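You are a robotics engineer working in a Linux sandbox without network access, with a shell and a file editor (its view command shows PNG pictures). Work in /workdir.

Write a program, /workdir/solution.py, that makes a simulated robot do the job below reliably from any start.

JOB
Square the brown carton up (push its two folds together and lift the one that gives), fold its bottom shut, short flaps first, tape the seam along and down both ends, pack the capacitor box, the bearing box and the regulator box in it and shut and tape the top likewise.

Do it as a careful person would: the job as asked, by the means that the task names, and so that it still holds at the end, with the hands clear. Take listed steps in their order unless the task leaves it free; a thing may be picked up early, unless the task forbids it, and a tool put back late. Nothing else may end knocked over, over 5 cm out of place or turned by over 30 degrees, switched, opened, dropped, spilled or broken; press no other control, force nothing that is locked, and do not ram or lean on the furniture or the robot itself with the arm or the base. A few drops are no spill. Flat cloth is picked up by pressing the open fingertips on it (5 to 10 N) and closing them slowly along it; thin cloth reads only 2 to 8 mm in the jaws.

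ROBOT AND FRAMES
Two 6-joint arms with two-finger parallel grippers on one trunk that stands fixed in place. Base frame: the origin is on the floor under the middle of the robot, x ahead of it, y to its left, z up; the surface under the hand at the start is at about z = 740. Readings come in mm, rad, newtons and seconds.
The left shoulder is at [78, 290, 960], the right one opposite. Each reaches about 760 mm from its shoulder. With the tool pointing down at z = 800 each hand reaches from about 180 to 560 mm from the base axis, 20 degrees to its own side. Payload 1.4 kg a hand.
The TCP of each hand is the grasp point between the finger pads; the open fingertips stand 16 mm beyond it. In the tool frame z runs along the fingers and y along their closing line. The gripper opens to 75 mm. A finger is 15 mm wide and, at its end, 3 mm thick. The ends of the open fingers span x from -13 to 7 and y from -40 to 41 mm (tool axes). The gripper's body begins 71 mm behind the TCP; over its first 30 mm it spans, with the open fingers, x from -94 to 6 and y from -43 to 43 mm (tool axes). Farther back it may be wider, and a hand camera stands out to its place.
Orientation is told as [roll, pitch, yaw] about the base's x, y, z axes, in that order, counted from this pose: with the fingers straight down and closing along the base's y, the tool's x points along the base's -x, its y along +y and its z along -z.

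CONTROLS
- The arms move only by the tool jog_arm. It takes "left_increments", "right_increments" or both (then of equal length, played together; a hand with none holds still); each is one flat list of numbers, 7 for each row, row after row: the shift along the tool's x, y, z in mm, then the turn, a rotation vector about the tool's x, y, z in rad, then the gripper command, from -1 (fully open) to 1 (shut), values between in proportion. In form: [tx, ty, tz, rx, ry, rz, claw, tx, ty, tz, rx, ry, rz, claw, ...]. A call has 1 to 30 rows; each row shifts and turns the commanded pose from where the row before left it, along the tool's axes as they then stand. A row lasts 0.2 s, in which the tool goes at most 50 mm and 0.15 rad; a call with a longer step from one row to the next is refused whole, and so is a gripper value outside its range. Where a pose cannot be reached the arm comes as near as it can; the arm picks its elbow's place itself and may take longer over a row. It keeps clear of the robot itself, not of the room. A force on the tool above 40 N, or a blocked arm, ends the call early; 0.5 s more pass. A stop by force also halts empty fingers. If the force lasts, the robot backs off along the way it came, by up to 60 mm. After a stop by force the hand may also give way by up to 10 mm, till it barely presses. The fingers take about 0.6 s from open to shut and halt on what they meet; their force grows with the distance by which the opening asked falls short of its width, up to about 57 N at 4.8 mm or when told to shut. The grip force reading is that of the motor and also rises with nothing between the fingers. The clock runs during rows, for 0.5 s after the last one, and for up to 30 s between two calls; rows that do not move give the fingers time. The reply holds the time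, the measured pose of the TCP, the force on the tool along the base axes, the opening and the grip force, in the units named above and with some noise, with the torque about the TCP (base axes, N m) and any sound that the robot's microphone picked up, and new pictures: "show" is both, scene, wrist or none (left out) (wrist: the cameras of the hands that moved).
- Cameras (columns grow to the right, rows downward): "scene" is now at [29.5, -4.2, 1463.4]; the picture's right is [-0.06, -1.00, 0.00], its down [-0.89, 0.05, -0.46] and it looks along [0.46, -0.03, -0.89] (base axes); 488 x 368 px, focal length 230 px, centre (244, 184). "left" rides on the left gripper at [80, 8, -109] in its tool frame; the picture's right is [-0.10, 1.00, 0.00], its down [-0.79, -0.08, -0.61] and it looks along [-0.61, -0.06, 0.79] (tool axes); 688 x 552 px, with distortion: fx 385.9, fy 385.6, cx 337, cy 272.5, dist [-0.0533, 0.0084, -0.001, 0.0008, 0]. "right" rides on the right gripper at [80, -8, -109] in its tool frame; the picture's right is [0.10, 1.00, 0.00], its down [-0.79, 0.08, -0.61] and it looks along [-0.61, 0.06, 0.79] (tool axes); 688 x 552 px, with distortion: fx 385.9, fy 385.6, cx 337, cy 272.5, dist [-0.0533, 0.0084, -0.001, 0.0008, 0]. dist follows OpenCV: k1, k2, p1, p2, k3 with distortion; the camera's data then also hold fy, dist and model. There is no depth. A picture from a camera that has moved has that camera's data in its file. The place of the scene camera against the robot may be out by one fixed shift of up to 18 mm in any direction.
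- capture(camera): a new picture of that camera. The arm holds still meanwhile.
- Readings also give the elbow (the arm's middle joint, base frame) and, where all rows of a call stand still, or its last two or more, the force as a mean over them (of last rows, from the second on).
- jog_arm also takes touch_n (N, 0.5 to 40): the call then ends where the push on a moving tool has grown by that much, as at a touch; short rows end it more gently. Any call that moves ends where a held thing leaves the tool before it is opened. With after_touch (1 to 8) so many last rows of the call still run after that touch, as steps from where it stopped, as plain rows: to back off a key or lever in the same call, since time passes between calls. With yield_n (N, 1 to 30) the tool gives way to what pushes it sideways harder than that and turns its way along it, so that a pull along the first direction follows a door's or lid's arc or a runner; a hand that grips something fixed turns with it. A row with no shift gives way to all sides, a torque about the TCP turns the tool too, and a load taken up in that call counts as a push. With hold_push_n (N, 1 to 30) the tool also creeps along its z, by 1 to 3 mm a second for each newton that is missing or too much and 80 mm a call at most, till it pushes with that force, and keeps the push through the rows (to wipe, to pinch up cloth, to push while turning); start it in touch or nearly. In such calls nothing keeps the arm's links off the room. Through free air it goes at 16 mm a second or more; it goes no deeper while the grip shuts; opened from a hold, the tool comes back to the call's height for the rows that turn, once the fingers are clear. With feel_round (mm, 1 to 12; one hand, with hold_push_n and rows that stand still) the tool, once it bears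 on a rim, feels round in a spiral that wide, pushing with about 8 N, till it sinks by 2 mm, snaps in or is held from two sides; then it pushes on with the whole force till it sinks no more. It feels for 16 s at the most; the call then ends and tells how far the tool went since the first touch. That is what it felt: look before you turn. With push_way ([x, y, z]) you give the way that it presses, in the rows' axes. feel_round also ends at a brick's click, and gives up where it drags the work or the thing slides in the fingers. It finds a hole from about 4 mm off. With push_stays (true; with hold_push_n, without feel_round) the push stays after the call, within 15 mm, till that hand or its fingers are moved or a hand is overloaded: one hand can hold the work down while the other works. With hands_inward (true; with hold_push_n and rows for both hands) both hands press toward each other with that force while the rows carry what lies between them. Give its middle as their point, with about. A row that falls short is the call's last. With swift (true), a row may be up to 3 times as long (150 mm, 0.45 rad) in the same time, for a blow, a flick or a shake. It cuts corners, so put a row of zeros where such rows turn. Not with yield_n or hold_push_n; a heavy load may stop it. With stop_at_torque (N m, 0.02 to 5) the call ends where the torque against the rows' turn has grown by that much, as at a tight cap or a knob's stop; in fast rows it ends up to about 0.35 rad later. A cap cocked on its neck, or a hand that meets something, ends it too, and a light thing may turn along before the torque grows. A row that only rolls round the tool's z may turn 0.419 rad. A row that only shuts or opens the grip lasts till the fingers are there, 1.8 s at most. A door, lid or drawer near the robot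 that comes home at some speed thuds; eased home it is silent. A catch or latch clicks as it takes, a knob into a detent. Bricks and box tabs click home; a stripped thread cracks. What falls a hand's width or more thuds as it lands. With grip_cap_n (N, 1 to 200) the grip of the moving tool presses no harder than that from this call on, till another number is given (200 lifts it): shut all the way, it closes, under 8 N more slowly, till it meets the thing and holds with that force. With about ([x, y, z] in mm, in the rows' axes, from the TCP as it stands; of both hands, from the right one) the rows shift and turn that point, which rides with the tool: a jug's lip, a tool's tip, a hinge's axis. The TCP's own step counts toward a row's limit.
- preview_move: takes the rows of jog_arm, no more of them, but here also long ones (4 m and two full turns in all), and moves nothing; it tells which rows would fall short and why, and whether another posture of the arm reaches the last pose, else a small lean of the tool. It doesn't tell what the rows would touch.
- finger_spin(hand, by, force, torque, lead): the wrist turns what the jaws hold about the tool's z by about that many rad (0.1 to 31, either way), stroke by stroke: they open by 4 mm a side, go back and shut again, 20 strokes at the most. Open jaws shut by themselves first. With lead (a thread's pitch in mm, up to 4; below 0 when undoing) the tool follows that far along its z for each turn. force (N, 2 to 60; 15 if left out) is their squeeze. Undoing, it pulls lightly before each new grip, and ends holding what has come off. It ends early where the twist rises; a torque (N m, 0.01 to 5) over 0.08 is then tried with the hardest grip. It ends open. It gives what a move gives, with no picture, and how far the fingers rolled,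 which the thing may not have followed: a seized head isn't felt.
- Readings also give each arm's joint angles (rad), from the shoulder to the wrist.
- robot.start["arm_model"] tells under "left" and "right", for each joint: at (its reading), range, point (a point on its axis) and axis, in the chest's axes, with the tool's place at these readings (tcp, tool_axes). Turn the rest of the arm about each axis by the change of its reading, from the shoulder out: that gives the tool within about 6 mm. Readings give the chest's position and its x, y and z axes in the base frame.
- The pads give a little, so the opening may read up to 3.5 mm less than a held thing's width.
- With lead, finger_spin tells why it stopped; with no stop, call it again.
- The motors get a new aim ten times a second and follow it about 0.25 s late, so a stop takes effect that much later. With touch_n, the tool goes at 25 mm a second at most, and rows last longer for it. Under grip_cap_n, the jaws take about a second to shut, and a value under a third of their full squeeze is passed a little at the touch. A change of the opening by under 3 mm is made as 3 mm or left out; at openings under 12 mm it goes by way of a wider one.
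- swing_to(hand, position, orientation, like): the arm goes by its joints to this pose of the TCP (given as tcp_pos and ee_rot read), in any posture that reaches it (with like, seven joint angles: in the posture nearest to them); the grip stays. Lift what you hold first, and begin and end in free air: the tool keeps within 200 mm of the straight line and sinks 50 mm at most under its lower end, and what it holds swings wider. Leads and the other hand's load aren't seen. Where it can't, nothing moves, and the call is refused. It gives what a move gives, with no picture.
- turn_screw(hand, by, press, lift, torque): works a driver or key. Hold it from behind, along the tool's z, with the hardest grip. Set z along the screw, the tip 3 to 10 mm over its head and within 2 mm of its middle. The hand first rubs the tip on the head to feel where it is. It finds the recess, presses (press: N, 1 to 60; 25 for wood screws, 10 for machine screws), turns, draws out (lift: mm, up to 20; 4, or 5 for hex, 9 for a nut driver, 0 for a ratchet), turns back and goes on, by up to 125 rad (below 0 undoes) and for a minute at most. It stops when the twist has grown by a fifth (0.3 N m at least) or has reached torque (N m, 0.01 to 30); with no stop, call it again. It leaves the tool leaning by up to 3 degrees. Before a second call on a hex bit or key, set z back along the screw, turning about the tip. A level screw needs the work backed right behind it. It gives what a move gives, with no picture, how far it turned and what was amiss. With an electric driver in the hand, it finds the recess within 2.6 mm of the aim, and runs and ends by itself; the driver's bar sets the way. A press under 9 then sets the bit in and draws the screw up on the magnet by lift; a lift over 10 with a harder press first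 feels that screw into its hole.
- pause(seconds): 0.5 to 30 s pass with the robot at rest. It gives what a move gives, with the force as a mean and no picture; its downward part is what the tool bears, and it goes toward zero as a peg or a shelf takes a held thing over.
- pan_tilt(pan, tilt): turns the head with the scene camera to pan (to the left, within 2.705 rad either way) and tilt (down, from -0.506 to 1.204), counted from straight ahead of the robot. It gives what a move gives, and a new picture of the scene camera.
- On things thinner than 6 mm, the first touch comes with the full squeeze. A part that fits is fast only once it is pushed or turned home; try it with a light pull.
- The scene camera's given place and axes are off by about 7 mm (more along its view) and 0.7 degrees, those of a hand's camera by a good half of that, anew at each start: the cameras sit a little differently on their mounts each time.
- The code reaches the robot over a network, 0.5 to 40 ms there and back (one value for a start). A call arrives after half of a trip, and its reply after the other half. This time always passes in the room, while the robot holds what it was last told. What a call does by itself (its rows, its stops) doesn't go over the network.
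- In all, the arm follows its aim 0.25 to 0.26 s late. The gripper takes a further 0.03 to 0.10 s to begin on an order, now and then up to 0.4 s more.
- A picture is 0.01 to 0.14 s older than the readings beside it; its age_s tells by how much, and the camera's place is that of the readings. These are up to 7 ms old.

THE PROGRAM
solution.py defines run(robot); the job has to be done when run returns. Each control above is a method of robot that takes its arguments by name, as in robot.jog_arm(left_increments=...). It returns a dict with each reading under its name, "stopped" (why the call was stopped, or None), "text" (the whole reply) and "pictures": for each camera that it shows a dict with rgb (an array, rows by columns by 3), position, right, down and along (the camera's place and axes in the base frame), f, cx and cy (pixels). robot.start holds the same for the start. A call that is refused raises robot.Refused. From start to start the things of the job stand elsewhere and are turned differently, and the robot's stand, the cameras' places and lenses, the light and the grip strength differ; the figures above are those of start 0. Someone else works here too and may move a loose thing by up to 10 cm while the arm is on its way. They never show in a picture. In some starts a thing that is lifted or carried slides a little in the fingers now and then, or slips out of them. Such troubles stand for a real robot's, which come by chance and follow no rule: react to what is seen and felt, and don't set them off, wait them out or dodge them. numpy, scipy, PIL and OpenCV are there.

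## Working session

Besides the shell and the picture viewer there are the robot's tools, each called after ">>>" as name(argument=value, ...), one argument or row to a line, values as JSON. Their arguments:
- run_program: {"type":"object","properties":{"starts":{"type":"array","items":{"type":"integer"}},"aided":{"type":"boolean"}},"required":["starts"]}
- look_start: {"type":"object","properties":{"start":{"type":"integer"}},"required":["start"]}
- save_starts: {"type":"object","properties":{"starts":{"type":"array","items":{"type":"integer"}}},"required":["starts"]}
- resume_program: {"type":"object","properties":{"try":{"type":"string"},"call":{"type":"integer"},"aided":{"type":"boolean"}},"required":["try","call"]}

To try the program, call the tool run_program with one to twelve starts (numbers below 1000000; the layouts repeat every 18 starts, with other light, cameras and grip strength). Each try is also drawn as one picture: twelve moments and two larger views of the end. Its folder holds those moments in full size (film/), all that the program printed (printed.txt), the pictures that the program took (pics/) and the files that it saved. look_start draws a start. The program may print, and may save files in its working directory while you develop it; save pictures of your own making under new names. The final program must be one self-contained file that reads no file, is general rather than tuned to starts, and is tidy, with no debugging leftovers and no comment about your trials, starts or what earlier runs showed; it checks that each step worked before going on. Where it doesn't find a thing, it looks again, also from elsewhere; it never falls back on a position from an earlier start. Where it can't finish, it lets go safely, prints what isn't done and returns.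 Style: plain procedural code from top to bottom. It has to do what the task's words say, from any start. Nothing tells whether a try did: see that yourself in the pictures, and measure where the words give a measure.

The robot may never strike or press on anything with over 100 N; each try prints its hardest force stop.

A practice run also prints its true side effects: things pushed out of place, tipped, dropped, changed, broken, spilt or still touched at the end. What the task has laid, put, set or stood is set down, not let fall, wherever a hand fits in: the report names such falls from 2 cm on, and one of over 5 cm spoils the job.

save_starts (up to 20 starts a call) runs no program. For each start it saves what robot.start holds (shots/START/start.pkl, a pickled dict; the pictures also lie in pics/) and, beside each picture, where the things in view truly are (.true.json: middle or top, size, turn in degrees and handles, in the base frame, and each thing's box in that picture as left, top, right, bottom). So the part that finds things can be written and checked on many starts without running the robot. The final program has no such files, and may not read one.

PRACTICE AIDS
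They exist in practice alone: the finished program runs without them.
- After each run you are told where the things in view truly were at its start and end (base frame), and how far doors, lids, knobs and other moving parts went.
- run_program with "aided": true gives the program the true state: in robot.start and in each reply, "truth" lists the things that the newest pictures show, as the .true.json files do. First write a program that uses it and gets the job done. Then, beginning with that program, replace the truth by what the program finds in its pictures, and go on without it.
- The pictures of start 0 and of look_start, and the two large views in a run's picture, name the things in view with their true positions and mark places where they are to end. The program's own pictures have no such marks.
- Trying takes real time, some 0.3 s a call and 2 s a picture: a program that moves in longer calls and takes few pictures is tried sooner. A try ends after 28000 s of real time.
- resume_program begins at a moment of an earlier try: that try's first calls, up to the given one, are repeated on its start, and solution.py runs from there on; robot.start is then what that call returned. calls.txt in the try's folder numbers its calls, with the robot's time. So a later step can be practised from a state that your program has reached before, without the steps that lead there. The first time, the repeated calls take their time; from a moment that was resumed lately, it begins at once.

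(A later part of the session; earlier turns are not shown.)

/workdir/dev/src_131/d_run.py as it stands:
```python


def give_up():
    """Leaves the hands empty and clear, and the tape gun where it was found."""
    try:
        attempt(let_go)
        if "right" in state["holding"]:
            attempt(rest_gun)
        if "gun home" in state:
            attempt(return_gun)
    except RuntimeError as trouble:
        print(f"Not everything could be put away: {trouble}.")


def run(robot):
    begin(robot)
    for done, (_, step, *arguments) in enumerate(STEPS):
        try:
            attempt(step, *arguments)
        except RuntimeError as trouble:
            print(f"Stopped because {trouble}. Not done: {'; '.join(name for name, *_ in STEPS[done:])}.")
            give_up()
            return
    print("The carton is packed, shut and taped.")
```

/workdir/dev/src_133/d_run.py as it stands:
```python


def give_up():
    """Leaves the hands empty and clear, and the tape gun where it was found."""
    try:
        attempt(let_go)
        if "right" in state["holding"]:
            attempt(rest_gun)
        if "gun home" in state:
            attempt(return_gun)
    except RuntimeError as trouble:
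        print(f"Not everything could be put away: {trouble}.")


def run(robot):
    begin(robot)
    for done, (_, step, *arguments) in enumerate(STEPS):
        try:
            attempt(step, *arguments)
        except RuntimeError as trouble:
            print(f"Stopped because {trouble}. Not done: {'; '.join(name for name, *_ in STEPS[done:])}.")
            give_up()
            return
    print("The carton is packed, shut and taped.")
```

>>> run_program(
  starts=[914768,174,175,176,177,178,179,180,181,182,183,184],
)

```text
start 914768: the program ran to its end; ended at 855 s after 582 calls; force stops 0; side effects: none; picture: runs/133_start914768/film.png
truly, at the start (base frame, mm): brown carton middle [539.0, -193.0, 742.0], turned -103.0 degrees; capacitor box middle [351.0, -29.0, 758.0], turned 142.0 degrees; brown carton inside top [496.0, -183.0, 818.0], turned -103.0 degrees; bearing box middle [372.0, 69.0, 754.0], turned 58.0 degrees; regulator box middle [543.0, 102.0, 762.0], turned -100.0 degrees; brown carton front bottom flap middle [453.0, -173.0, 742.0], turned to 0.0 degrees (shut 90.0, open 0.0); brown carton left bottom flap middle [464.0, -140.0, 748.0], turned to 0.0 degrees (shut 90.0, open 0.0); brown carton back bottom flap middle [418.0, -319.0, 751.0], turned to 0.0 degrees (shut 90.0, open 0.0); brown carton right bottom flap middle [414.0, -354.0, 744.0], turned to -0.0 degrees (shut 90.0, open 0.0); brown carton left wall middle [547.0, -159.0, 748.0], turned to 2.0 degrees (shut 90.0, open 0.0); brown carton back wall middle [505.0, -339.0, 751.0], turned to 178.0 degrees (shut 90.0, open 0.0); brown carton left top flap middle [630.0, -179.0, 748.0], turned to 0.0 degrees (shut 90.0, open 0.0); brown carton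 front top flap middle [626.0, -214.0, 742.0], turned to 0.0 degrees (shut 90.0, open 0.0); brown carton back top flap middle [591.0, -360.0, 751.0], turned to 0.0 degrees (shut 90.0, open 0.0)
truly, at the end (base frame, mm): brown carton left wall middle [437.0, 36.0, 792.0], turned to 87.5 degrees (shut 90.0, open 0.0)
truly, parts that move: brown carton front bottom flap turns from 90 (shut) to 0 (open) degrees: 0 at the start, -13.3 to 90.3 on the way, 90.1 at the end; brown carton left bottom flap turns from 90 (shut) to 0 (open) degrees: 0 at the start, 0 to 168.5 on the way, 89.8 at the end; brown carton back bottom flap turns from 90 (shut) to 0 (open) degrees: 0 at the start, -2.5 to 90.3 on the way, 90.1 at the end; brown carton right bottom flap turns from 90 (shut) to 0 (open) degrees: -0 at the start, -0.1 to 157.5 on the way, 89.7 at the end; brown carton left wall turns from 90 (shut) to 0 (open) degrees: 2 at the start, 2 to 135 on the way, 87.5 at the end; brown carton back wall turns from 90 (shut) to 0 (open) degrees: 178 at the start, 45 to 178 on the way, 92.5 at the end; brown carton left top flap turns from 90 (shut) to 0 (open) degrees: 0 at the start, -3.4 to 166.5 on the way, 90 at the end; brown carton front top flap turns from 90 (shut) to 0 (open) degrees: 0 at the start, -3.1 to 90.3 on the way, 90.3 at the end
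The carton is packed, shut and taped.

start 174: the program ran to its end; ended at 909 s after 638 calls; force stops 0; side effects: none; picture: runs/133_start174/film.png
truly, at the start (base frame, mm): brown carton middle [437.0, -228.0, 742.0], turned -83.0 degrees; capacitor box middle [405.0, -35.0, 758.0], turned -55.0 degrees; brown carton inside top [393.0, -233.0, 818.0], turned -83.0 degrees; bearing box middle [550.0, -30.0, 754.0], turned -40.0 degrees; regulator box middle [605.0, 68.0, 762.0], turned -153.0 degrees; brown carton left bottom flap middle [349.0, -203.0, 748.0], turned to 0.0 degrees (shut 90.0, open 0.0); brown carton front bottom flap middle [349.0, -239.0, 742.0], turned to 0.0 degrees (shut 90.0, open 0.0); brown carton left wall middle [433.0, -193.0, 748.0], turned to 2.0 degrees (shut 90.0, open 0.0); brown carton back bottom flap middle [367.0, -387.0, 751.0], turned to 0.0 degrees (shut 90.0, open 0.0); brown carton back wall middle [455.0, -377.0, 751.0], turned to 178.0 degrees (shut 90.0, open 0.0); brown carton left top flap middle [517.0, -183.0, 748.0], turned to 0.0 degrees (shut 90.0, open 0.0); brown carton front top flap middle [525.0, -217.0, 742.0], turned to 0.0 degrees (shut 90.0, open 0.0); brown carton back top flap middle [543.0, -366.0, 751.0], turned to 0.0 degrees (shut 90.0, open 0.0)
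truly, at the end (base frame, mm): brown carton middle [516.0, -79.0, 792.0], turned -92.0 degrees; red tape gun middle [497.0, -646.0, 769.0], turned 4.0 degrees; brown carton left wall middle [443.0, 32.0, 792.0], turned to 87.4 degrees (shut 90.0, open 0.0); brown carton right wall middle [436.0, -191.0, 792.0], turned to 87.4 degrees (shut 90.0, open 0.0)
truly, parts that move: brown carton left bottom flap turns from 90 (shut) to 0 (open) degrees: 0 at the start, 0 to 172 on the way, 89.7 at the end; brown carton front bottom flap turns from 90 (shut) to 0 (open) degrees: 0 at the start, -14.8 to 90.4 on the way, 90 at the end; brown carton left wall turns from 90 (shut) to 0 (open) degrees: 2 at the start, 2 to 133.6 on the way, 87.4 at the end; brown carton back bottom flap turns from 90 (shut) to 0 (open) degrees: 0 at the start, -6.3 to 90.3 on the way, 90.1 at the end; brown carton back wall turns from 90 (shut) to 0 (open) degrees: 178 at the start, 46.4 to 178 on the way, 92.6 at the end; brown carton left top flap turns from 90 (shut) to 0 (open) degrees: 0 at the start, -2.2 to 172 on the way, 91.2 at the end; brown carton front top flap turns from 90 (shut) to 0 (open) degrees: 0 at the start, -6.4 to 90.3 on the way, 90.3 at the end; brown carton back top flap turns from 90 (shut) to 0 (open) degrees: 0 at the start, -7.6 to 90.4 on the way, 90.4 at the end
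The carton is packed, shut and taped.

start 175: the program ran to its end; ended at 841 s after 569 calls; force stops 0; side effects: none; picture: runs/133_start175/film.png
truly, at the start (base frame, mm): brown carton middle [468.0, -87.0, 742.0], turned -102.0 degrees; capacitor box middle [257.0, 167.0, 758.0], turned -68.0 degrees; brown carton inside top [425.0, -78.0, 818.0], turned -102.0 degrees; bearing box middle [605.0, 115.0, 754.0], turned -73.0 degrees; regulator box middle [409.0, 190.0, 762.0], turned 120.0 degrees; brown carton back bottom flap middle [350.0, -215.0, 751.0], turned to 0.0 degrees (shut 90.0, open 0.0); brown carton left bottom flap middle [392.0, -35.0, 748.0], turned to 0.0 degrees (shut 90.0, open 0.0); brown carton front bottom flap middle [381.0, -69.0, 742.0], turned to 0.0 degrees (shut 90.0, open 0.0); brown carton back wall middle [437.0, -234.0, 751.0], turned to 178.0 degrees (shut 90.0, open 0.0); brown carton left wall middle [475.0, -53.0, 748.0], turned to 2.0 degrees (shut 90.0, open 0.0); brown carton back top flap middle [524.0, -252.0, 751.0], turned to 0.0 degrees (shut 90.0, open 0.0); brown carton front top flap middle [555.0, -106.0, 742.0], turned to 0.0 degrees (shut 90.0, open 0.0); brown carton left top flap middle [559.0, -70.0, 748.0], turned to 0.0 degrees (shut 90.0, open 0.0)
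truly, at the end (base frame, mm): brown carton middle [511.0, -63.0, 792.0], turned -87.0 degrees; red tape gun middle [417.0, -573.0, 769.0], turned 11.0 degrees; brown carton left wall middle [429.0, 42.0, 792.0], turned to 87.4 degrees (shut 90.0, open 0.0); brown carton left top flap middle [432.0, 4.0, 834.0], turned to 97.5 degrees (shut 90.0, open 0.0)
truly, parts that move: brown carton back bottom flap turns from 90 (shut) to 0 (open) degrees: 0 at the start, -5.8 to 90.4 on the way, 90.1 at the end; brown carton left bottom flap turns from 90 (shut) to 0 (open) degrees: 0 at the start, 0 to 172 on the way, 91.6 at the end; brown carton front bottom flap turns from 90 (shut) to 0 (open) degrees: 0 at the start, -5.4 to 90.4 on the way, 90 at the end; brown carton back wall turns from 90 (shut) to 0 (open) degrees: 178 at the start, 45 to 178 on the way, 92.6 at the end; brown carton left wall turns from 90 (shut) to 0 (open) degrees: 2 at the start, 2 to 135 on the way, 87.4 at the end; brown carton back top flap turns from 90 (shut) to 0 (open) degrees: 0 at the start, -4.1 to 90.4 on the way, 90.3 at the end; brown carton front top flap turns from 90 (shut) to 0 (open) degrees: 0 at the start, -5.4 to 90.5 on the way, 90.5 at the end; brown carton left top flap turns from 90 (shut) to 0 (open) degrees: 0 at the start, 0 to 172 on the way, 97.5 at the end
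The carton is packed, shut and taped.

start 176: the program ran to its end; ended at 946 s after 627 calls; force stops 0; side effects: none; picture: runs/133_start176/film.png
truly, at the start (base frame, mm): brown carton middle [417.0, -188.0, 742.0], turned -61.0 degrees; capacitor box middle [414.0, 105.0, 758.0], turned -90.0 degrees; brown carton inside top [378.0, -210.0, 818.0], turned -61.0 degrees; bearing box middle [513.0, 166.0, 754.0], turned 126.0 degrees; regulator box middle [618.0, -21.0, 762.0], turned -139.0 degrees; brown carton left bottom flap middle [325.0, -199.0, 748.0], turned to 0.0 degrees (shut 90.0, open 0.0); brown carton front bottom flap middle [339.0, -231.0, 742.0], turned to 0.0 degrees (shut 90.0, open 0.0); brown carton left wall middle [400.0, -158.0, 748.0], turned to 2.0 degrees (shut 90.0, open 0.0); brown carton back bottom flap middle [412.0, -362.0, 751.0], turned to 0.0 degrees (shut 90.0, open 0.0); brown carton back wall middle [489.0, -319.0, 751.0], turned to 178.0 degrees (shut 90.0, open 0.0); brown carton left top flap middle [474.0, -116.0, 748.0], turned to 0.0 degrees (shut 90.0, open 0.0); brown carton front top flap middle [495.0, -145.0, 742.0], turned to 0.0 degrees (shut 90.0, open 0.0); brown carton back top flap middle [567.0, -276.0, 751.0], turned to 0.0 degrees (shut 90.0, open 0.0)
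truly, at the end (base frame, mm): brown carton middle [511.0, -63.0, 792.0], turned -87.0 degrees; red tape gun middle [470.0, -630.0, 769.0], turned 2.0 degrees; brown carton left wall middle [429.0, 41.0, 792.0], turned to 87.4 degrees (shut 90.0, open 0.0); brown carton left top flap middle [432.0, 4.0, 834.0], turned to 97.8 degrees (shut 90.0, open 0.0)
truly, parts that move: brown carton left bottom flap turns from 90 (shut) to 0 (open) degrees: 0 at the start, 0 to 172 on the way, 91.5 at the end; brown carton front bottom flap turns from 90 (shut) to 0 (open) degrees: 0 at the start, -7 to 90.5 on the way, 90.2 at the end; brown carton left wall turns from 90 (shut) to 0 (open) degrees: 2 at the start, 2 to 135 on the way, 87.4 at the end; brown carton back bottom flap turns from 90 (shut) to 0 (open) degrees: 0 at the start, -5.2 to 90.5 on the way, 90.2 at the end; brown carton back wall turns from 90 (shut) to 0 (open) degrees: 178 at the start, 45 to 178 on the way, 92.6 at the end; brown carton left top flap turns from 90 (shut) to 0 (open) degrees: 0 at the start, 0 to 172 on the way, 97.8 at the end; brown carton front top flap turns from 90 (shut) to 0 (open) degrees: 0 at the start, -4.7 to 90.5 on the way, 90.5 at the end; brown carton back top flap turns from 90 (shut) to 0 (open) degrees: 0 at the start, -4.7 to 90.5 on the way, 90.4 at the end
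The carton is packed, shut and taped.

start 177: the program ran to its end; ended at 899 s after 629 calls; force stops 0; side effects: none; picture: runs/133_start177/film.png
truly, at the start (base frame, mm): brown carton middle [350.0, 5.0, 742.0], turned -85.0 degrees; capacitor box middle [532.0, 264.0, 758.0], turned 0.0 degrees; brown carton inside top [306.0, 2.0, 818.0], turned -85.0 degrees; bearing box middle [614.0, 100.0, 754.0], turned 90.0 degrees; regulator box middle [438.0, 223.0, 762.0], turned 109.0 degrees; brown carton front bottom flap middle [262.0, -2.0, 742.0], turned to 0.0 degrees (shut 90.0, open 0.0); brown carton left bottom flap middle [263.0, 33.0, 748.0], turned to 0.0 degrees (shut 90.0, open 0.0); brown carton back bottom flap middle [274.0, -151.0, 751.0], turned to 0.0 degrees (shut 90.0, open 0.0); brown carton left wall middle [348.0, 40.0, 748.0], turned to 2.0 degrees (shut 90.0, open 0.0); brown carton back wall middle [362.0, -144.0, 751.0], turned to 178.0 degrees (shut 90.0, open 0.0); brown carton left top flap middle [432.0, 47.0, 748.0], turned to 0.0 degrees (shut 90.0, open 0.0); brown carton front top flap middle [439.0, 12.0, 742.0], turned to 0.0 degrees (shut 90.0, open 0.0); brown carton back top flap middle [451.0, -137.0, 751.0], turned to 0.0 degrees (shut 90.0, open 0.0)
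truly, at the end (base frame, mm): brown carton middle [513.0, -61.0, 792.0], turned -88.0 degrees; red tape gun middle [529.0, -495.0, 769.0], turned 27.0 degrees; brown carton left wall middle [432.0, 45.0, 792.0], turned to 87.4 degrees (shut 90.0, open 0.0); brown carton left top flap middle [435.0, 7.0, 836.0], turned to 94.7 degrees (shut 90.0, open 0.0)
truly, parts that move: brown carton front bottom flap turns from 90 (shut) to 0 (open) degrees: 0 at the start, -8.5 to 90.5 on the way, 90.1 at the end; brown carton left bottom flap turns from 90 (shut) to 0 (open) degrees: 0 at the start, 0 to 172 on the way, 89.8 at the end; brown carton back bottom flap turns from 90 (shut) to 0 (open) degrees: 0 at the start, -5.7 to 90.5 on the way, 90.2 at the end; brown carton left wall turns from 90 (shut) to 0 (open) degrees: 2 at the start, 2 to 135 on the way, 87.4 at the end; brown carton back wall turns from 90 (shut) to 0 (open) degrees: 178 at the start, 45 to 178 on the way, 92.6 at the end; brown carton left top flap turns from 90 (shut) to 0 (open) degrees: 0 at the start, 0 to 172 on the way, 94.7 at the end; brown carton front top flap turns from 90 (shut) to 0 (open) degrees: 0 at the start, -5.3 to 90.4 on the way, 90.4 at the end; brown carton back top flap turns from 90 (shut) to 0 (open) degrees: 0 at the start, -5.5 to 90.4 on the way, 90.4 at the end
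The carton is packed, shut and taped.

start 178: the program ran to its end; ended at 844 s after 593 calls; force stops 0; side effects: none; picture: runs/133_start178/film.png
truly, at the start (base frame, mm): brown carton middle [375.0, -67.0, 742.0], turned -87.0 degrees; capacitor box middle [365.0, 196.0, 758.0], turned -130.0 degrees; brown carton inside top [330.0, -69.0, 818.0], turned -87.0 degrees; bearing box middle [471.0, 190.0, 754.0], turned 100.0 degrees; regulator box middle [423.0, 92.0, 762.0], turned 172.0 degrees; brown carton front bottom flap middle [286.0, -72.0, 742.0], turned to 0.0 degrees (shut 90.0, open 0.0); brown carton left bottom flap middle [288.0, -36.0, 748.0], turned to 0.0 degrees (shut 90.0, open 0.0); brown carton back bottom flap middle [293.0, -221.0, 751.0], turned to 0.0 degrees (shut 90.0, open 0.0); brown carton left wall middle [373.0, -32.0, 748.0], turned to 2.0 degrees (shut 90.0, open 0.0); brown carton back wall middle [382.0, -217.0, 751.0], turned to 178.0 degrees (shut 90.0, open 0.0); brown carton front top flap middle [463.0, -63.0, 742.0], turned to 0.0 degrees (shut 90.0, open 0.0); brown carton left top flap middle [458.0, -28.0, 748.0], turned to 0.0 degrees (shut 90.0, open 0.0); brown carton back top flap middle [471.0, -213.0, 751.0], turned to 0.0 degrees (shut 90.0, open 0.0); red tape gun middle [374.0, -470.0, 769.0], turned 10.0 degrees
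truly, at the end (base frame, mm): brown carton middle [516.0, -78.0, 792.0], turned -91.0 degrees; red tape gun middle [376.0, -468.0, 769.0], turned 10.0 degrees; brown carton left wall middle [440.0, 32.0, 792.0], turned to 88.3 degrees (shut 90.0, open 0.0)
truly, parts that move: brown carton front bottom flap turns from 90 (shut) to 0 (open) degrees: 0 at the start, -15.6 to 90.3 on the way, 90.1 at the end; brown carton left bottom flap turns from 90 (shut) to 0 (open) degrees: 0 at the start, 0 to 167.4 on the way, 89.7 at the end; brown carton back bottom flap turns from 90 (shut) to 0 (open) degrees: 0 at the start, -5.1 to 90.3 on the way, 90 at the end; brown carton left wall turns from 90 (shut) to 0 (open) degrees: 2 at the start, 2 to 135 on the way, 88.3 at the end; brown carton back wall turns from 90 (shut) to 0 (open) degrees: 178 at the start, 45 to 178 on the way, 91.7 at the end; brown carton front top flap turns from 90 (shut) to 0 (open) degrees: 0 at the start, -5.1 to 90.2 on the way, 90.2 at the end; brown carton left top flap turns from 90 (shut) to 0 (open) degrees: 0 at the start, -3.2 to 162.9 on the way, 90 at the end; brown carton back top flap turns from 90 (shut) to 0 (open) degrees: 0 at the start, -8.2 to 90.3 on the way, 90.3 at the end
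The carton is packed, shut and taped.

start 179: the program ran to its end; ended at 870 s after 591 calls; force stops 0; side effects: none; picture: runs/133_start179/film.png
truly, at the start (base frame, mm): brown carton middle [290.0, -25.0, 742.0], turned -90.0 degrees; capacitor box middle [392.0, 158.0, 758.0], turned -68.0 degrees; brown carton inside top [245.0, -25.0, 818.0], turned -90.0 degrees; bearing box middle [414.0, 297.0, 754.0], turned 44.0 degrees; regulator box middle [501.0, 176.0, 762.0], turned 169.0 degrees; brown carton left wall middle [290.0, 10.0, 748.0], turned to 2.0 degrees (shut 90.0, open 0.0); brown carton front bottom flap middle [201.0, -25.0, 742.0], turned to 0.0 degrees (shut 90.0, open 0.0); brown carton left bottom flap middle [205.0, 10.0, 748.0], turned to 0.0 degrees (shut 90.0, open 0.0); brown carton back wall middle [290.0, -175.0, 751.0], turned to 178.0 degrees (shut 90.0, open 0.0); brown carton back bottom flap middle [201.0, -175.0, 751.0], turned to 0.0 degrees (shut 90.0, open 0.0); brown carton left top flap middle [375.0, 10.0, 748.0], turned to 0.0 degrees (shut 90.0, open 0.0); brown carton front top flap middle [379.0, -25.0, 742.0], turned to 0.0 degrees (shut 90.0, open 0.0); brown carton back top flap middle [379.0, -175.0, 751.0], turned to 0.0 degrees (shut 90.0, open 0.0); carton leaflet middle [669.0, -100.0, 873.0], turned -90.0 degrees
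truly, at the end (base frame, mm): brown carton middle [504.0, -59.0, 792.0], turned -86.0 degrees; red tape gun middle [305.0, -465.0, 769.0], turned 8.0 degrees; brown carton left wall middle [419.0, 43.0, 792.0], turned to 87.4 degrees (shut 90.0, open 0.0); brown carton left top flap middle [424.0, 6.0, 834.0], turned to 98.0 degrees (shut 90.0, open 0.0)
truly, parts that move: brown carton left wall turns from 90 (shut) to 0 (open) degrees: 2 at the start, 2 to 134.6 on the way, 87.4 at the end; brown carton front bottom flap turns from 90 (shut) to 0 (open) degrees: 0 at the start, -4.7 to 90.4 on the way, 90.2 at the end; brown carton left bottom flap turns from 90 (shut) to 0 (open) degrees: 0 at the start, 0 to 172 on the way, 94.6 at the end; brown carton back wall turns from 90 (shut) to 0 (open) degrees: 178 at the start, 45.4 to 178 on the way, 92.6 at the end; brown carton back bottom flap turns from 90 (shut) to 0 (open) degrees: 0 at the start, -6.6 to 90.4 on the way, 90.1 at the end; brown carton left top flap turns from 90 (shut) to 0 (open) degrees: 0 at the start, -1.8 to 172 on the way, 98 at the end; brown carton front top flap turns from 90 (shut) to 0 (open) degrees: 0 at the start, -6.2 to 90.5 on the way, 90.5 at the end; brown carton back top flap turns from 90 (shut) to 0 (open) degrees: 0 at the start, -5.5 to 90.5 on the way, 90.4 at the end
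The carton is packed, shut and taped.

start 180: the program ran to its end; ended at 953 s after 642 calls; force stops 0; side effects: none; picture: runs/133_start180/film.png
truly, at the start (base frame, mm): brown carton middle [332.0, -89.0, 742.0], turned -85.0 degrees; capacitor box middle [369.0, 84.0, 758.0], turned -72.0 degrees; brown carton inside top [288.0, -93.0, 818.0], turned -85.0 degrees; bearing box middle [536.0, 183.0, 754.0], turned 44.0 degrees; regulator box middle [416.0, 187.0, 762.0], turned 102.0 degrees; brown carton left wall middle [329.0, -54.0, 748.0], turned to 2.0 degrees (shut 90.0, open 0.0); brown carton left bottom flap middle [245.0, -62.0, 748.0], turned to 0.0 degrees (shut 90.0, open 0.0); brown carton front bottom flap middle [244.0, -97.0, 742.0], turned to 0.0 degrees (shut 90.0, open 0.0); brown carton left top flap middle [414.0, -46.0, 748.0], turned to 0.0 degrees (shut 90.0, open 0.0); brown carton back wall middle [346.0, -238.0, 751.0], turned to 178.0 degrees (shut 90.0, open 0.0); brown carton front top flap middle [421.0, -81.0, 742.0], turned to 0.0 degrees (shut 90.0, open 0.0); brown carton back bottom flap middle [257.0, -246.0, 751.0], turned to 0.0 degrees (shut 90.0, open 0.0); brown carton back top flap middle [434.0, -230.0, 751.0], turned to 0.0 degrees (shut 90.0, open 0.0); red tape gun middle [426.0, -434.0, 769.0], turned 14.0 degrees; carton leaflet middle [723.0, -225.0, 873.0], turned -96.0 degrees
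truly, at the end (base frame, mm): brown carton middle [506.0, -66.0, 792.0], turned -88.0 degrees; red tape gun middle [429.0, -430.0, 769.0], turned 10.0 degrees; brown carton left wall middle [426.0, 40.0, 792.0], turned to 87.4 degrees (shut 90.0, open 0.0); brown carton left top flap middle [429.0, 2.0, 836.0], turned to 94.9 degrees (shut 90.0, open 0.0)
truly, parts that move: brown carton left wall turns from 90 (shut) to 0 (open) degrees: 2 at the start, 2 to 135 on the way, 87.4 at the end; brown carton left bottom flap turns from 90 (shut) to 0 (open) degrees: 0 at the start, 0 to 172 on the way, 91.1 at the end; brown carton front bottom flap turns from 90 (shut) to 0 (open) degrees: 0 at the start, -4.8 to 90.4 on the way, 90 at the end; brown carton left top flap turns from 90 (shut) to 0 (open) degrees: 0 at the start, -3.2 to 172 on the way, 94.9 at the end; brown carton back wall turns from 90 (shut) to 0 (open) degrees: 178 at the start, 45 to 178 on the way, 92.6 at the end; brown carton front top flap turns from 90 (shut) to 0 (open) degrees: 0 at the start, -6.2 to 90.4 on the way, 90.4 at the end; brown carton back bottom flap turns from 90 (shut) to 0 (open) degrees: 0 at the start, -6.3 to 90.4 on the way, 90 at the end; brown carton back top flap turns from 90 (shut) to 0 (open) degrees: 0 at the start, -6.6 to 90.3 on the way, 90.3 at the end
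The carton is packed, shut and taped.

start 181: the program ran to its end; ended at 930 s after 657 calls; force stops 0; side effects: none; picture: runs/133_start181/film.png
truly, at the start (base frame, mm): brown carton middle [445.0, -152.0, 742.0], turned -88.0 degrees; capacitor box middle [353.0, 257.0, 758.0], turned 151.0 degrees; brown carton inside top [401.0, -153.0, 818.0], turned -88.0 degrees; bearing box middle [486.0, 185.0, 754.0], turned -122.0 degrees; regulator box middle [378.0, 42.0, 762.0], turned 155.0 degrees; brown carton left bottom flap middle [359.0, -119.0, 748.0], turned to 0.0 degrees (shut 90.0, open 0.0); brown carton front bottom flap middle [356.0, -155.0, 742.0], turned to 0.0 degrees (shut 90.0, open 0.0); brown carton left wall middle [444.0, -116.0, 748.0], turned to 2.0 degrees (shut 90.0, open 0.0); brown carton back bottom flap middle [361.0, -304.0, 751.0], turned to 0.0 degrees (shut 90.0, open 0.0); brown carton back wall middle [450.0, -301.0, 751.0], turned to 178.0 degrees (shut 90.0, open 0.0); brown carton left top flap middle [529.0, -114.0, 748.0], turned to 0.0 degrees (shut 90.0, open 0.0); brown carton front top flap middle [534.0, -149.0, 742.0], turned to 0.0 degrees (shut 90.0, open 0.0); brown carton back top flap middle [539.0, -298.0, 751.0], turned to 0.0 degrees (shut 90.0, open 0.0)
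truly, at the end (base frame, mm): brown carton middle [520.0, -74.0, 792.0], turned -90.0 degrees; red tape gun middle [475.0, -523.0, 769.0], turned 12.0 degrees; brown carton left wall middle [444.0, 35.0, 792.0], turned to 87.4 degrees (shut 90.0, open 0.0); brown carton right wall middle [442.0, -189.0, 792.0], turned to 87.4 degrees (shut 90.0, open 0.0)
truly, parts that move: brown carton left bottom flap turns from 90 (shut) to 0 (open) degrees: 0 at the start, 0 to 172 on the way, 89.8 at the end; brown carton front bottom flap turns from 90 (shut) to 0 (open) degrees: 0 at the start, -9.9 to 90.4 on the way, 90.1 at the end; brown carton left wall turns from 90 (shut) to 0 (open) degrees: 2 at the start, 2 to 135 on the way, 87.4 at the end; brown carton back bottom flap turns from 90 (shut) to 0 (open) degrees: 0 at the start, -5.8 to 90.5 on the way, 90.2 at the end; brown carton back wall turns from 90 (shut) to 0 (open) degrees: 178 at the start, 45 to 178 on the way, 92.6 at the end; brown carton left top flap turns from 90 (shut) to 0 (open) degrees: 0 at the start, 0 to 172 on the way, 92.1 at the end; brown carton front top flap turns from 90 (shut) to 0 (open) degrees: 0 at the start, -4.6 to 90.2 on the way, 90.2 at the end; brown carton back top flap turns from 90 (shut) to 0 (open) degrees: 0 at the start, -5.8 to 90.5 on the way, 90.4 at the end
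The carton is packed, shut and taped.

start 182: the program ran to its end; ended at 857 s after 586 calls; force stops 0; side effects: none; picture: runs/133_start182/film.png
truly, at the start (base frame, mm): brown carton middle [472.0, -201.0, 742.0], turned -88.0 degrees; capacitor box middle [511.0, -22.0, 758.0], turned 82.0 degrees; brown carton inside top [428.0, -202.0, 818.0], turned -88.0 degrees; bearing box middle [266.0, 55.0, 754.0], turned 83.0 degrees; regulator box middle [365.0, -45.0, 762.0], turned -175.0 degrees; brown carton back bottom flap middle [388.0, -353.0, 751.0], turned to 0.0 degrees (shut 90.0, open 0.0); brown carton front bottom flap middle [384.0, -203.0, 742.0], turned to 0.0 degrees (shut 90.0, open 0.0); brown carton left bottom flap middle [386.0, -168.0, 748.0], turned to 0.0 degrees (shut 90.0, open 0.0); brown carton back wall middle [476.0, -351.0, 751.0], turned to 178.0 degrees (shut 90.0, open 0.0); brown carton left wall middle [471.0, -166.0, 748.0], turned to 2.0 degrees (shut 90.0, open 0.0); brown carton left top flap middle [556.0, -163.0, 748.0], turned to 0.0 degrees (shut 90.0, open 0.0); brown carton back top flap middle [565.0, -348.0, 751.0], turned to 0.0 degrees (shut 90.0, open 0.0); brown carton front top flap middle [561.0, -198.0, 742.0], turned to 0.0 degrees (shut 90.0, open 0.0)
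truly, at the end (base frame, mm): brown carton middle [509.0, -78.0, 792.0], turned -92.0 degrees; red tape gun middle [409.0, -614.0, 769.0], turned 30.0 degrees; brown carton left wall middle [435.0, 33.0, 792.0], turned to 87.4 degrees (shut 90.0, open 0.0)
truly, parts that move: brown carton back bottom flap turns from 90 (shut) to 0 (open) degrees: 0 at the start, -4.1 to 90.5 on the way, 90.1 at the end; brown carton front bottom flap turns from 90 (shut) to 0 (open) degrees: 0 at the start, -10.6 to 90.4 on the way, 90 at the end; brown carton left bottom flap turns from 90 (shut) to 0 (open) degrees: 0 at the start, 0 to 170.5 on the way, 89.7 at the end; brown carton back wall turns from 90 (shut) to 0 (open) degrees: 178 at the start, 45.6 to 178 on the way, 92.6 at the end; brown carton left wall turns from 90 (shut) to 0 (open) degrees: 2 at the start, 2 to 134.4 on the way, 87.4 at the end; brown carton left top flap turns from 90 (shut) to 0 (open) degrees: 0 at the start, 0 to 170.7 on the way, 90.1 at the end; brown carton back top flap turns from 90 (shut) to 0 (open) degrees: 0 at the start, -9.7 to 90.3 on the way, 90.3 at the end; brown carton front top flap turns from 90 (shut) to 0 (open) degrees: 0 at the start, -4 to 90.3 on the way, 90.3 at the end
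The carton is packed, shut and taped.

start 183: the program ran to its end; ended at 818 s after 560 calls; force stops 0; side effects: none; picture: runs/133_start183/film.png
truly, at the start (base frame, mm): capacitor box middle [516.0, -5.0, 758.0], turned 11.0 degrees; brown carton inside top [482.0, -195.0, 818.0], turned -103.0 degrees; bearing box middle [303.0, -87.0, 754.0], turned 14.0 degrees; regulator box middle [454.0, 195.0, 762.0], turned -26.0 degrees; brown carton back bottom flap middle [405.0, -331.0, 751.0], turned to 0.0 degrees (shut 90.0, open 0.0); brown carton front bottom flap middle [439.0, -185.0, 742.0], turned to 0.0 degrees (shut 90.0, open 0.0); brown carton left bottom flap middle [451.0, -152.0, 748.0], turned to 0.0 degrees (shut 90.0, open 0.0); brown carton right bottom flap middle [400.0, -366.0, 744.0], turned to -0.0 degrees (shut 90.0, open 0.0); brown carton back wall middle [491.0, -351.0, 751.0], turned to 178.0 degrees (shut 90.0, open 0.0); brown carton left wall middle [533.0, -171.0, 748.0], turned to 2.0 degrees (shut 90.0, open 0.0); brown carton back top flap middle [578.0, -372.0, 751.0], turned to 0.0 degrees (shut 90.0, open 0.0); brown carton front top flap middle [612.0, -226.0, 742.0], turned to 0.0 degrees (shut 90.0, open 0.0); brown carton left top flap middle [616.0, -191.0, 748.0], turned to 0.0 degrees (shut 90.0, open 0.0)
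truly, at the end (base frame, mm): brown carton middle [512.0, -70.0, 792.0], turned -90.0 degrees; red tape gun middle [479.0, -616.0, 769.0], turned -7.0 degrees; brown carton left wall middle [435.0, 38.0, 792.0], turned to 87.4 degrees (shut 90.0, open 0.0); brown carton left top flap middle [436.0, 0.0, 839.0], turned to 90.3 degrees (shut 90.0, open 0.0)
truly, parts that move: brown carton back bottom flap turns from 90 (shut) to 0 (open) degrees: 0 at the start, -4.4 to 90.3 on the way, 90.1 at the end; brown carton front bottom flap turns from 90 (shut) to 0 (open) degrees: 0 at the start, -5.9 to 90.3 on the way, 90.1 at the end; brown carton left bottom flap turns from 90 (shut) to 0 (open) degrees: 0 at the start, 0 to 172 on the way, 89.7 at the end; brown carton right bottom flap turns from 90 (shut) to 0 (open) degrees: -0 at the start, -0 to 156.2 on the way, 89.7 at the end; brown carton back wall turns from 90 (shut) to 0 (open) degrees: 178 at the start, 46.3 to 178 on the way, 92.6 at the end; brown carton left wall turns from 90 (shut) to 0 (open) degrees: 2 at the start, 2 to 133.7 on the way, 87.4 at the end; brown carton back top flap turns from 90 (shut) to 0 (open) degrees: 0 at the start, -6.2 to 90.3 on the way, 90.3 at the end; brown carton front top flap turns from 90 (shut) to 0 (open) degrees: 0 at the start, -5.5 to 90.4 on the way, 90.3 at the end
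The carton is packed, shut and taped.

start 184: the program ran to its end; ended at 731 s after 531 calls; force stops 0; side effects: spares back top is still touched; picture: runs/133_start184/film.png
truly, at the start (base frame, mm): brown carton middle [440.0, -175.0, 742.0], turned -90.0 degrees; capacitor box middle [302.0, -25.0, 758.0], turned -4.0 degrees; brown carton inside top [395.0, -175.0, 818.0], turned -90.0 degrees; bearing box middle [430.0, 42.0, 754.0], turned 141.0 degrees; regulator box middle [361.0, 126.0, 762.0], turned -96.0 degrees; brown carton front bottom flap middle [351.0, -175.0, 742.0], turned to 0.0 degrees (shut 90.0, open 0.0); brown carton left bottom flap middle [355.0, -140.0, 748.0], turned to 0.0 degrees (shut 90.0, open 0.0); brown carton back bottom flap middle [351.0, -325.0, 751.0], turned to 0.0 degrees (shut 90.0, open 0.0); brown carton left wall middle [440.0, -140.0, 748.0], turned to 2.0 degrees (shut 90.0, open 0.0); brown carton back wall middle [440.0, -325.0, 751.0], turned to 178.0 degrees (shut 90.0, open 0.0); brown carton left top flap middle [525.0, -140.0, 748.0], turned to 0.0 degrees (shut 90.0, open 0.0); brown carton front top flap middle [529.0, -175.0, 742.0], turned to 0.0 degrees (shut 90.0, open 0.0); brown carton back top flap middle [529.0, -325.0, 751.0], turned to 0.0 degrees (shut 90.0, open 0.0)
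truly, at the end (base frame, mm): brown carton middle [334.0, 11.0, 807.0], turned -93.0 degrees; capacitor box middle [232.0, 8.0, 756.0], turned 177.0 degrees; brown carton inside top [267.0, 14.0, 749.0], turned -93.0 degrees; bearing box middle [399.0, 337.0, 754.0], turned -177.0 degrees; regulator box middle [310.0, 275.0, 762.0], turned 3.0 degrees; brown carton left top flap middle [247.0, 124.0, 877.0], turned to -1.5 degrees (shut 90.0, open 0.0); brown carton left wall middle [263.0, 123.0, 794.0], turned to 87.4 degrees (shut 90.0, open 0.0); red tape gun middle [458.0, -618.0, 769.0], turned 12.0 degrees; brown carton front top flap middle [316.0, 11.0, 895.0], turned to 0.7 degrees (shut 90.0, open 0.0); brown carton left bottom flap middle [272.0, 85.0, 748.0], turned to 89.7 degrees (shut 90.0, open 0.0); brown carton back top flap middle [165.0, 12.0, 866.0], turned to -0.9 degrees (shut 90.0, open 0.0); brown carton right top flap middle [237.0, -100.0, 875.0], turned to 1.2 degrees (shut 90.0, open 0.0)
truly, parts that move: brown carton front bottom flap turns from 90 (shut) to 0 (open) degrees: 0 at the start, -4.9 to 90.3 on the way, 89.9 at the end; brown carton left bottom flap turns from 90 (shut) to 0 (open) degrees: 0 at the start, 0 to 172 on the way, 89.7 at the end; brown carton back bottom flap turns from 90 (shut) to 0 (open) degrees: 0 at the start, -5.5 to 90.3 on the way, 90 at the end; brown carton left wall turns from 90 (shut) to 0 (open) degrees: 2 at the start, 2 to 135 on the way, 87.4 at the end; brown carton back wall turns from 90 (shut) to 0 (open) degrees: 178 at the start, 45 to 178 on the way, 92.6 at the end; brown carton left top flap turns from 90 (shut) to 0 (open) degrees: 0 at the start, -4.8 to 0.2 on the way, -1.5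 at the end; brown carton front top flap turns from 90 (shut) to 0 (open) degrees: 0 at the start, -5.9 to 5.7 on the way, 0.7 at the end; brown carton back top flap turns from 90 (shut) to 0 (open) degrees: 0 at the start, -4.9 to 8.1 on the way, -0.9 at the end
Stopped because the capacitor box is not in the carton. Not done: pack the bearing box; pack the regulator box; fold the short flaps of the top; take the tape gun for the top; fold the far long flap of the top; fold the near long flap of the top; tape the top; lay the tape gun down after the top; slide the carton back after the top; put the tape gun back.
```

```bash
cd /workdir; ls runs/133_start184 | head; cat runs/133_start184/printed.txt | tail -20; ls runs/133_start184/pics | tail -40; tail -80 runs/133_start184/calls.txt | cut -c1-150
```

```text
calls.txt
film
film.png
pics
printed.txt
solution.py
Stopped because the capacitor box is not in the carton. Not done: pack the bearing box; pack the regulator box; fold the short flaps of the top; take the tape gun for the top; fold the far long flap of the top; fold the near long flap of the top; tape the top; lay the tape gun down after the top; slide the carton back after the top; put the tape gun back.
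497_scene.json
497_scene.png
499_scene.json
499_scene.png
501_scene.json
501_scene.png
503_left.json
503_left.png
506_left.json
506_left.png
516_scene.json
516_scene.png
517_scene.json
517_scene.png
519_scene.json
519_scene.png
521_scene.json
521_scene.png
523_left.json
523_left.png
526_left.json
526_left.png
536_scene.json
536_scene.png
537_scene.json
537_scene.png
539_scene.json
539_scene.png
541_scene.json
541_scene.png
543_left.json
543_left.png
546_left.json
546_left.png
556_scene.json
556_scene.png
558_right.json
558_right.png
565_scene.json
565_scene.png
452 641.0 s jog_arm
453 641.9 s jog_arm
454 642.6 s jog_arm
455 643.6 s jog_arm
456 644.3 s swing_to
457 645.3 s jog_arm
458 646.8 s jog_arm
459 648.0 s jog_arm
460 651.8 s jog_arm
461 652.5 s swing_to
462 652.6 s capture
463 652.9 s capture
464 653.8 s jog_arm
465 653.9 s capture
466 658.7 s jog_arm
467 658.7 s capture
468 659.6 s jog_arm
469 659.6 s capture
470 661.4 s jog_arm
471 662.9 s jog_arm
472 662.9 s capture
473 663.7 s jog_arm
474 664.5 s jog_arm
475 665.6 s jog_arm
476 666.4 s jog_arm
477 667.4 s jog_arm
478 668.3 s jog_arm
479 669.6 s jog_arm
480 670.8 s jog_arm
481 674.4 s jog_arm
482 674.4 s capture
483 674.7 s capture
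484 675.7 s jog_arm
485 675.7 s capture
486 680.5 s jog_arm
487 680.5 s capture
488 681.4 s jog_arm
489 681.5 s capture
490 683.2 s jog_arm
491 684.2 s jog_arm
492 684.2 s capture
493 685.0 s jog_arm
494 685.8 s jog_arm
495 686.7 s jog_arm
496 687.5 s jog_arm
497 688.4 s jog_arm
498 689.4 s jog_arm
499 690.7 s jog_arm
500 691.9 s jog_arm
501 695.4 s jog_arm
502 695.5 s capture
503 695.7 s capture
504 696.6 s jog_arm
505 696.7 s capture
506 701.4 s jog_arm
507 701.5 s capture
508 702.4 s jog_arm
509 702.4 s capture
510 704.2 s jog_arm
511 705.2 s jog_arm
512 705.2 s capture
513 706.0 s jog_arm
514 706.8 s jog_arm
515 707.7 s jog_arm
516 708.5 s jog_arm
517 709.5 s jog_arm
518 710.5 s jog_arm
519 711.8 s jog_arm
520 713.0 s jog_arm
521 716.5 s jog_arm
522 716.5 s capture
523 720.8 s jog_arm
524 720.8 s capture
525 722.5 s jog_arm
526 723.7 s jog_arm
527 725.8 s jog_arm
528 727.0 s jog_arm
529 728.3 s jog_arm
530 730.7 s jog_arm
531 730.7 s capture
```

```bash
cd /workdir/src; grep -n "^def " c_job.py d_run.py | cut -c1-130
```

```text
c_job.py:5:def carton_walls():
c_job.py:14:def box_grasp(name, like=None):
c_job.py:32:def above(hand, pose, height):
c_job.py:36:def at_carton(place, distance):
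c_job.py:40:def clear_above(hand, pose, height):
c_job.py:45:def draw_nearer(hand, top, way, force):
c_job.py:55:def take_box(name):
c_job.py:89:def release_box(spare):
c_job.py:96:def stock_place():
c_job.py:105:def stock_box():
c_job.py:124:def boxes_in_the_way(leeway):
c_job.py:130:def clear_work_place(leeway=0):
c_job.py:141:def carton_axes():
c_job.py:147:def poker(hand, point, along, lean, force=0 * Z):
c_job.py:153:def at_folds(middle, along, spare, height, force=0.0, press=0.0):
c_job.py:159:def together(*stations):
c_job.py:163:def slide_flat():
c_job.py:178:def square_up():
c_job.py:219:def tip_carton(stance, goal, yaw):
c_job.py:249:def stand_up(stance, goal, yaw):
c_job.py:262:def lead_carton(path, step, twist=0.0):
c_job.py:281:def slide_carton(site):
c_job.py:290:def carton_near(site, limit):
c_job.py:297:def rim_height():
c_job.py:302:def long_hinge(side):
c_job.py:309:def hold_near_flap(holder):
c_job.py:328:def fold_short_flap(holder, pusher, tilt):
c_job.py:385:def fold_short_flaps():
c_job.py:398:def flap_pinch(side, depth, radius, angle):
c_job.py:406:def roll_long_flap(side, depth, radius):
c_job.py:426:def crease_long_flap(name):
c_job.py:456:def gun_grasp(place, yaw):
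c_job.py:460:def gun_near(place, yaw):
c_job.py:464:def handle_of(G):
c_job.py:469:def lead_gun(path):
c_job.py:484:def clear_of_roll(pose):
c_job.py:491:def shift_gun(goal, goal_yaw):
c_job.py:512:def roll_gun_over():
c_job.py:524:def bring_gun(site):
c_job.py:539:def carrying_gun(pose, force=0 * Z):
c_job.py:547:def gun_aim(roller, along, lean, force=0 * Z):
c_job.py:555:def gun_waiting(height=45):
c_job.py:559:def gun_spheres(pose):
c_job.py:565:def gun_rising(pose):
c_job.py:582:def take_gun():
c_job.py:597:def rest_gun():
c_job.py:610:def return_gun():
c_job.py:616:def seam_top():
c_job.py:620:def roller_at():
c_job.py:626:def roll(*stations):
c_job.py:646:def long_flap_shape(side, angle):
c_job.py:652:def shade_around(view, middle, reach):
c_job.py:659:def seam_offset():
c_job.py:669:def press_flaps():
c_job.py:698:def sight_gun():
c_job.py:711:def gun_has_slid():
c_job.py:715:def sight_roller():
c_job.py:734:def feel_far_wall():
c_job.py:741:def start_tape():
c_job.py:772:def hold_down(place, offset):
c_job.py:783:def finish_tape():
c_job.py:807:def cut_tape():
c_job.py:815:def tape_shown():
c_job.py:825:def withdraw_gun():
c_job.py:834:def tape_seam():
c_job.py:861:def lay_on_side():
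c_job.py:874:def in_carton(aside, height, lengthwise=4):
c_job.py:881:def enter_carton(level):
c_job.py:890:def leave_carton():
c_job.py:895:def lower_hand(aside, level, lengthwise):
c_job.py:905:def push_to_wall(side, beside, lengthwise):
c_job.py:915:def make_room(width):
c_job.py:933:def pack_box(name):
c_job.py:955:def shutting(side):
c_job.py:977:def let_go():
c_job.py:1000:def attempt(step, *arguments):
c_job.py:1013:def begin(robot):
d_run.py:3:def give_up():
d_run.py:15:def run(robot):
```

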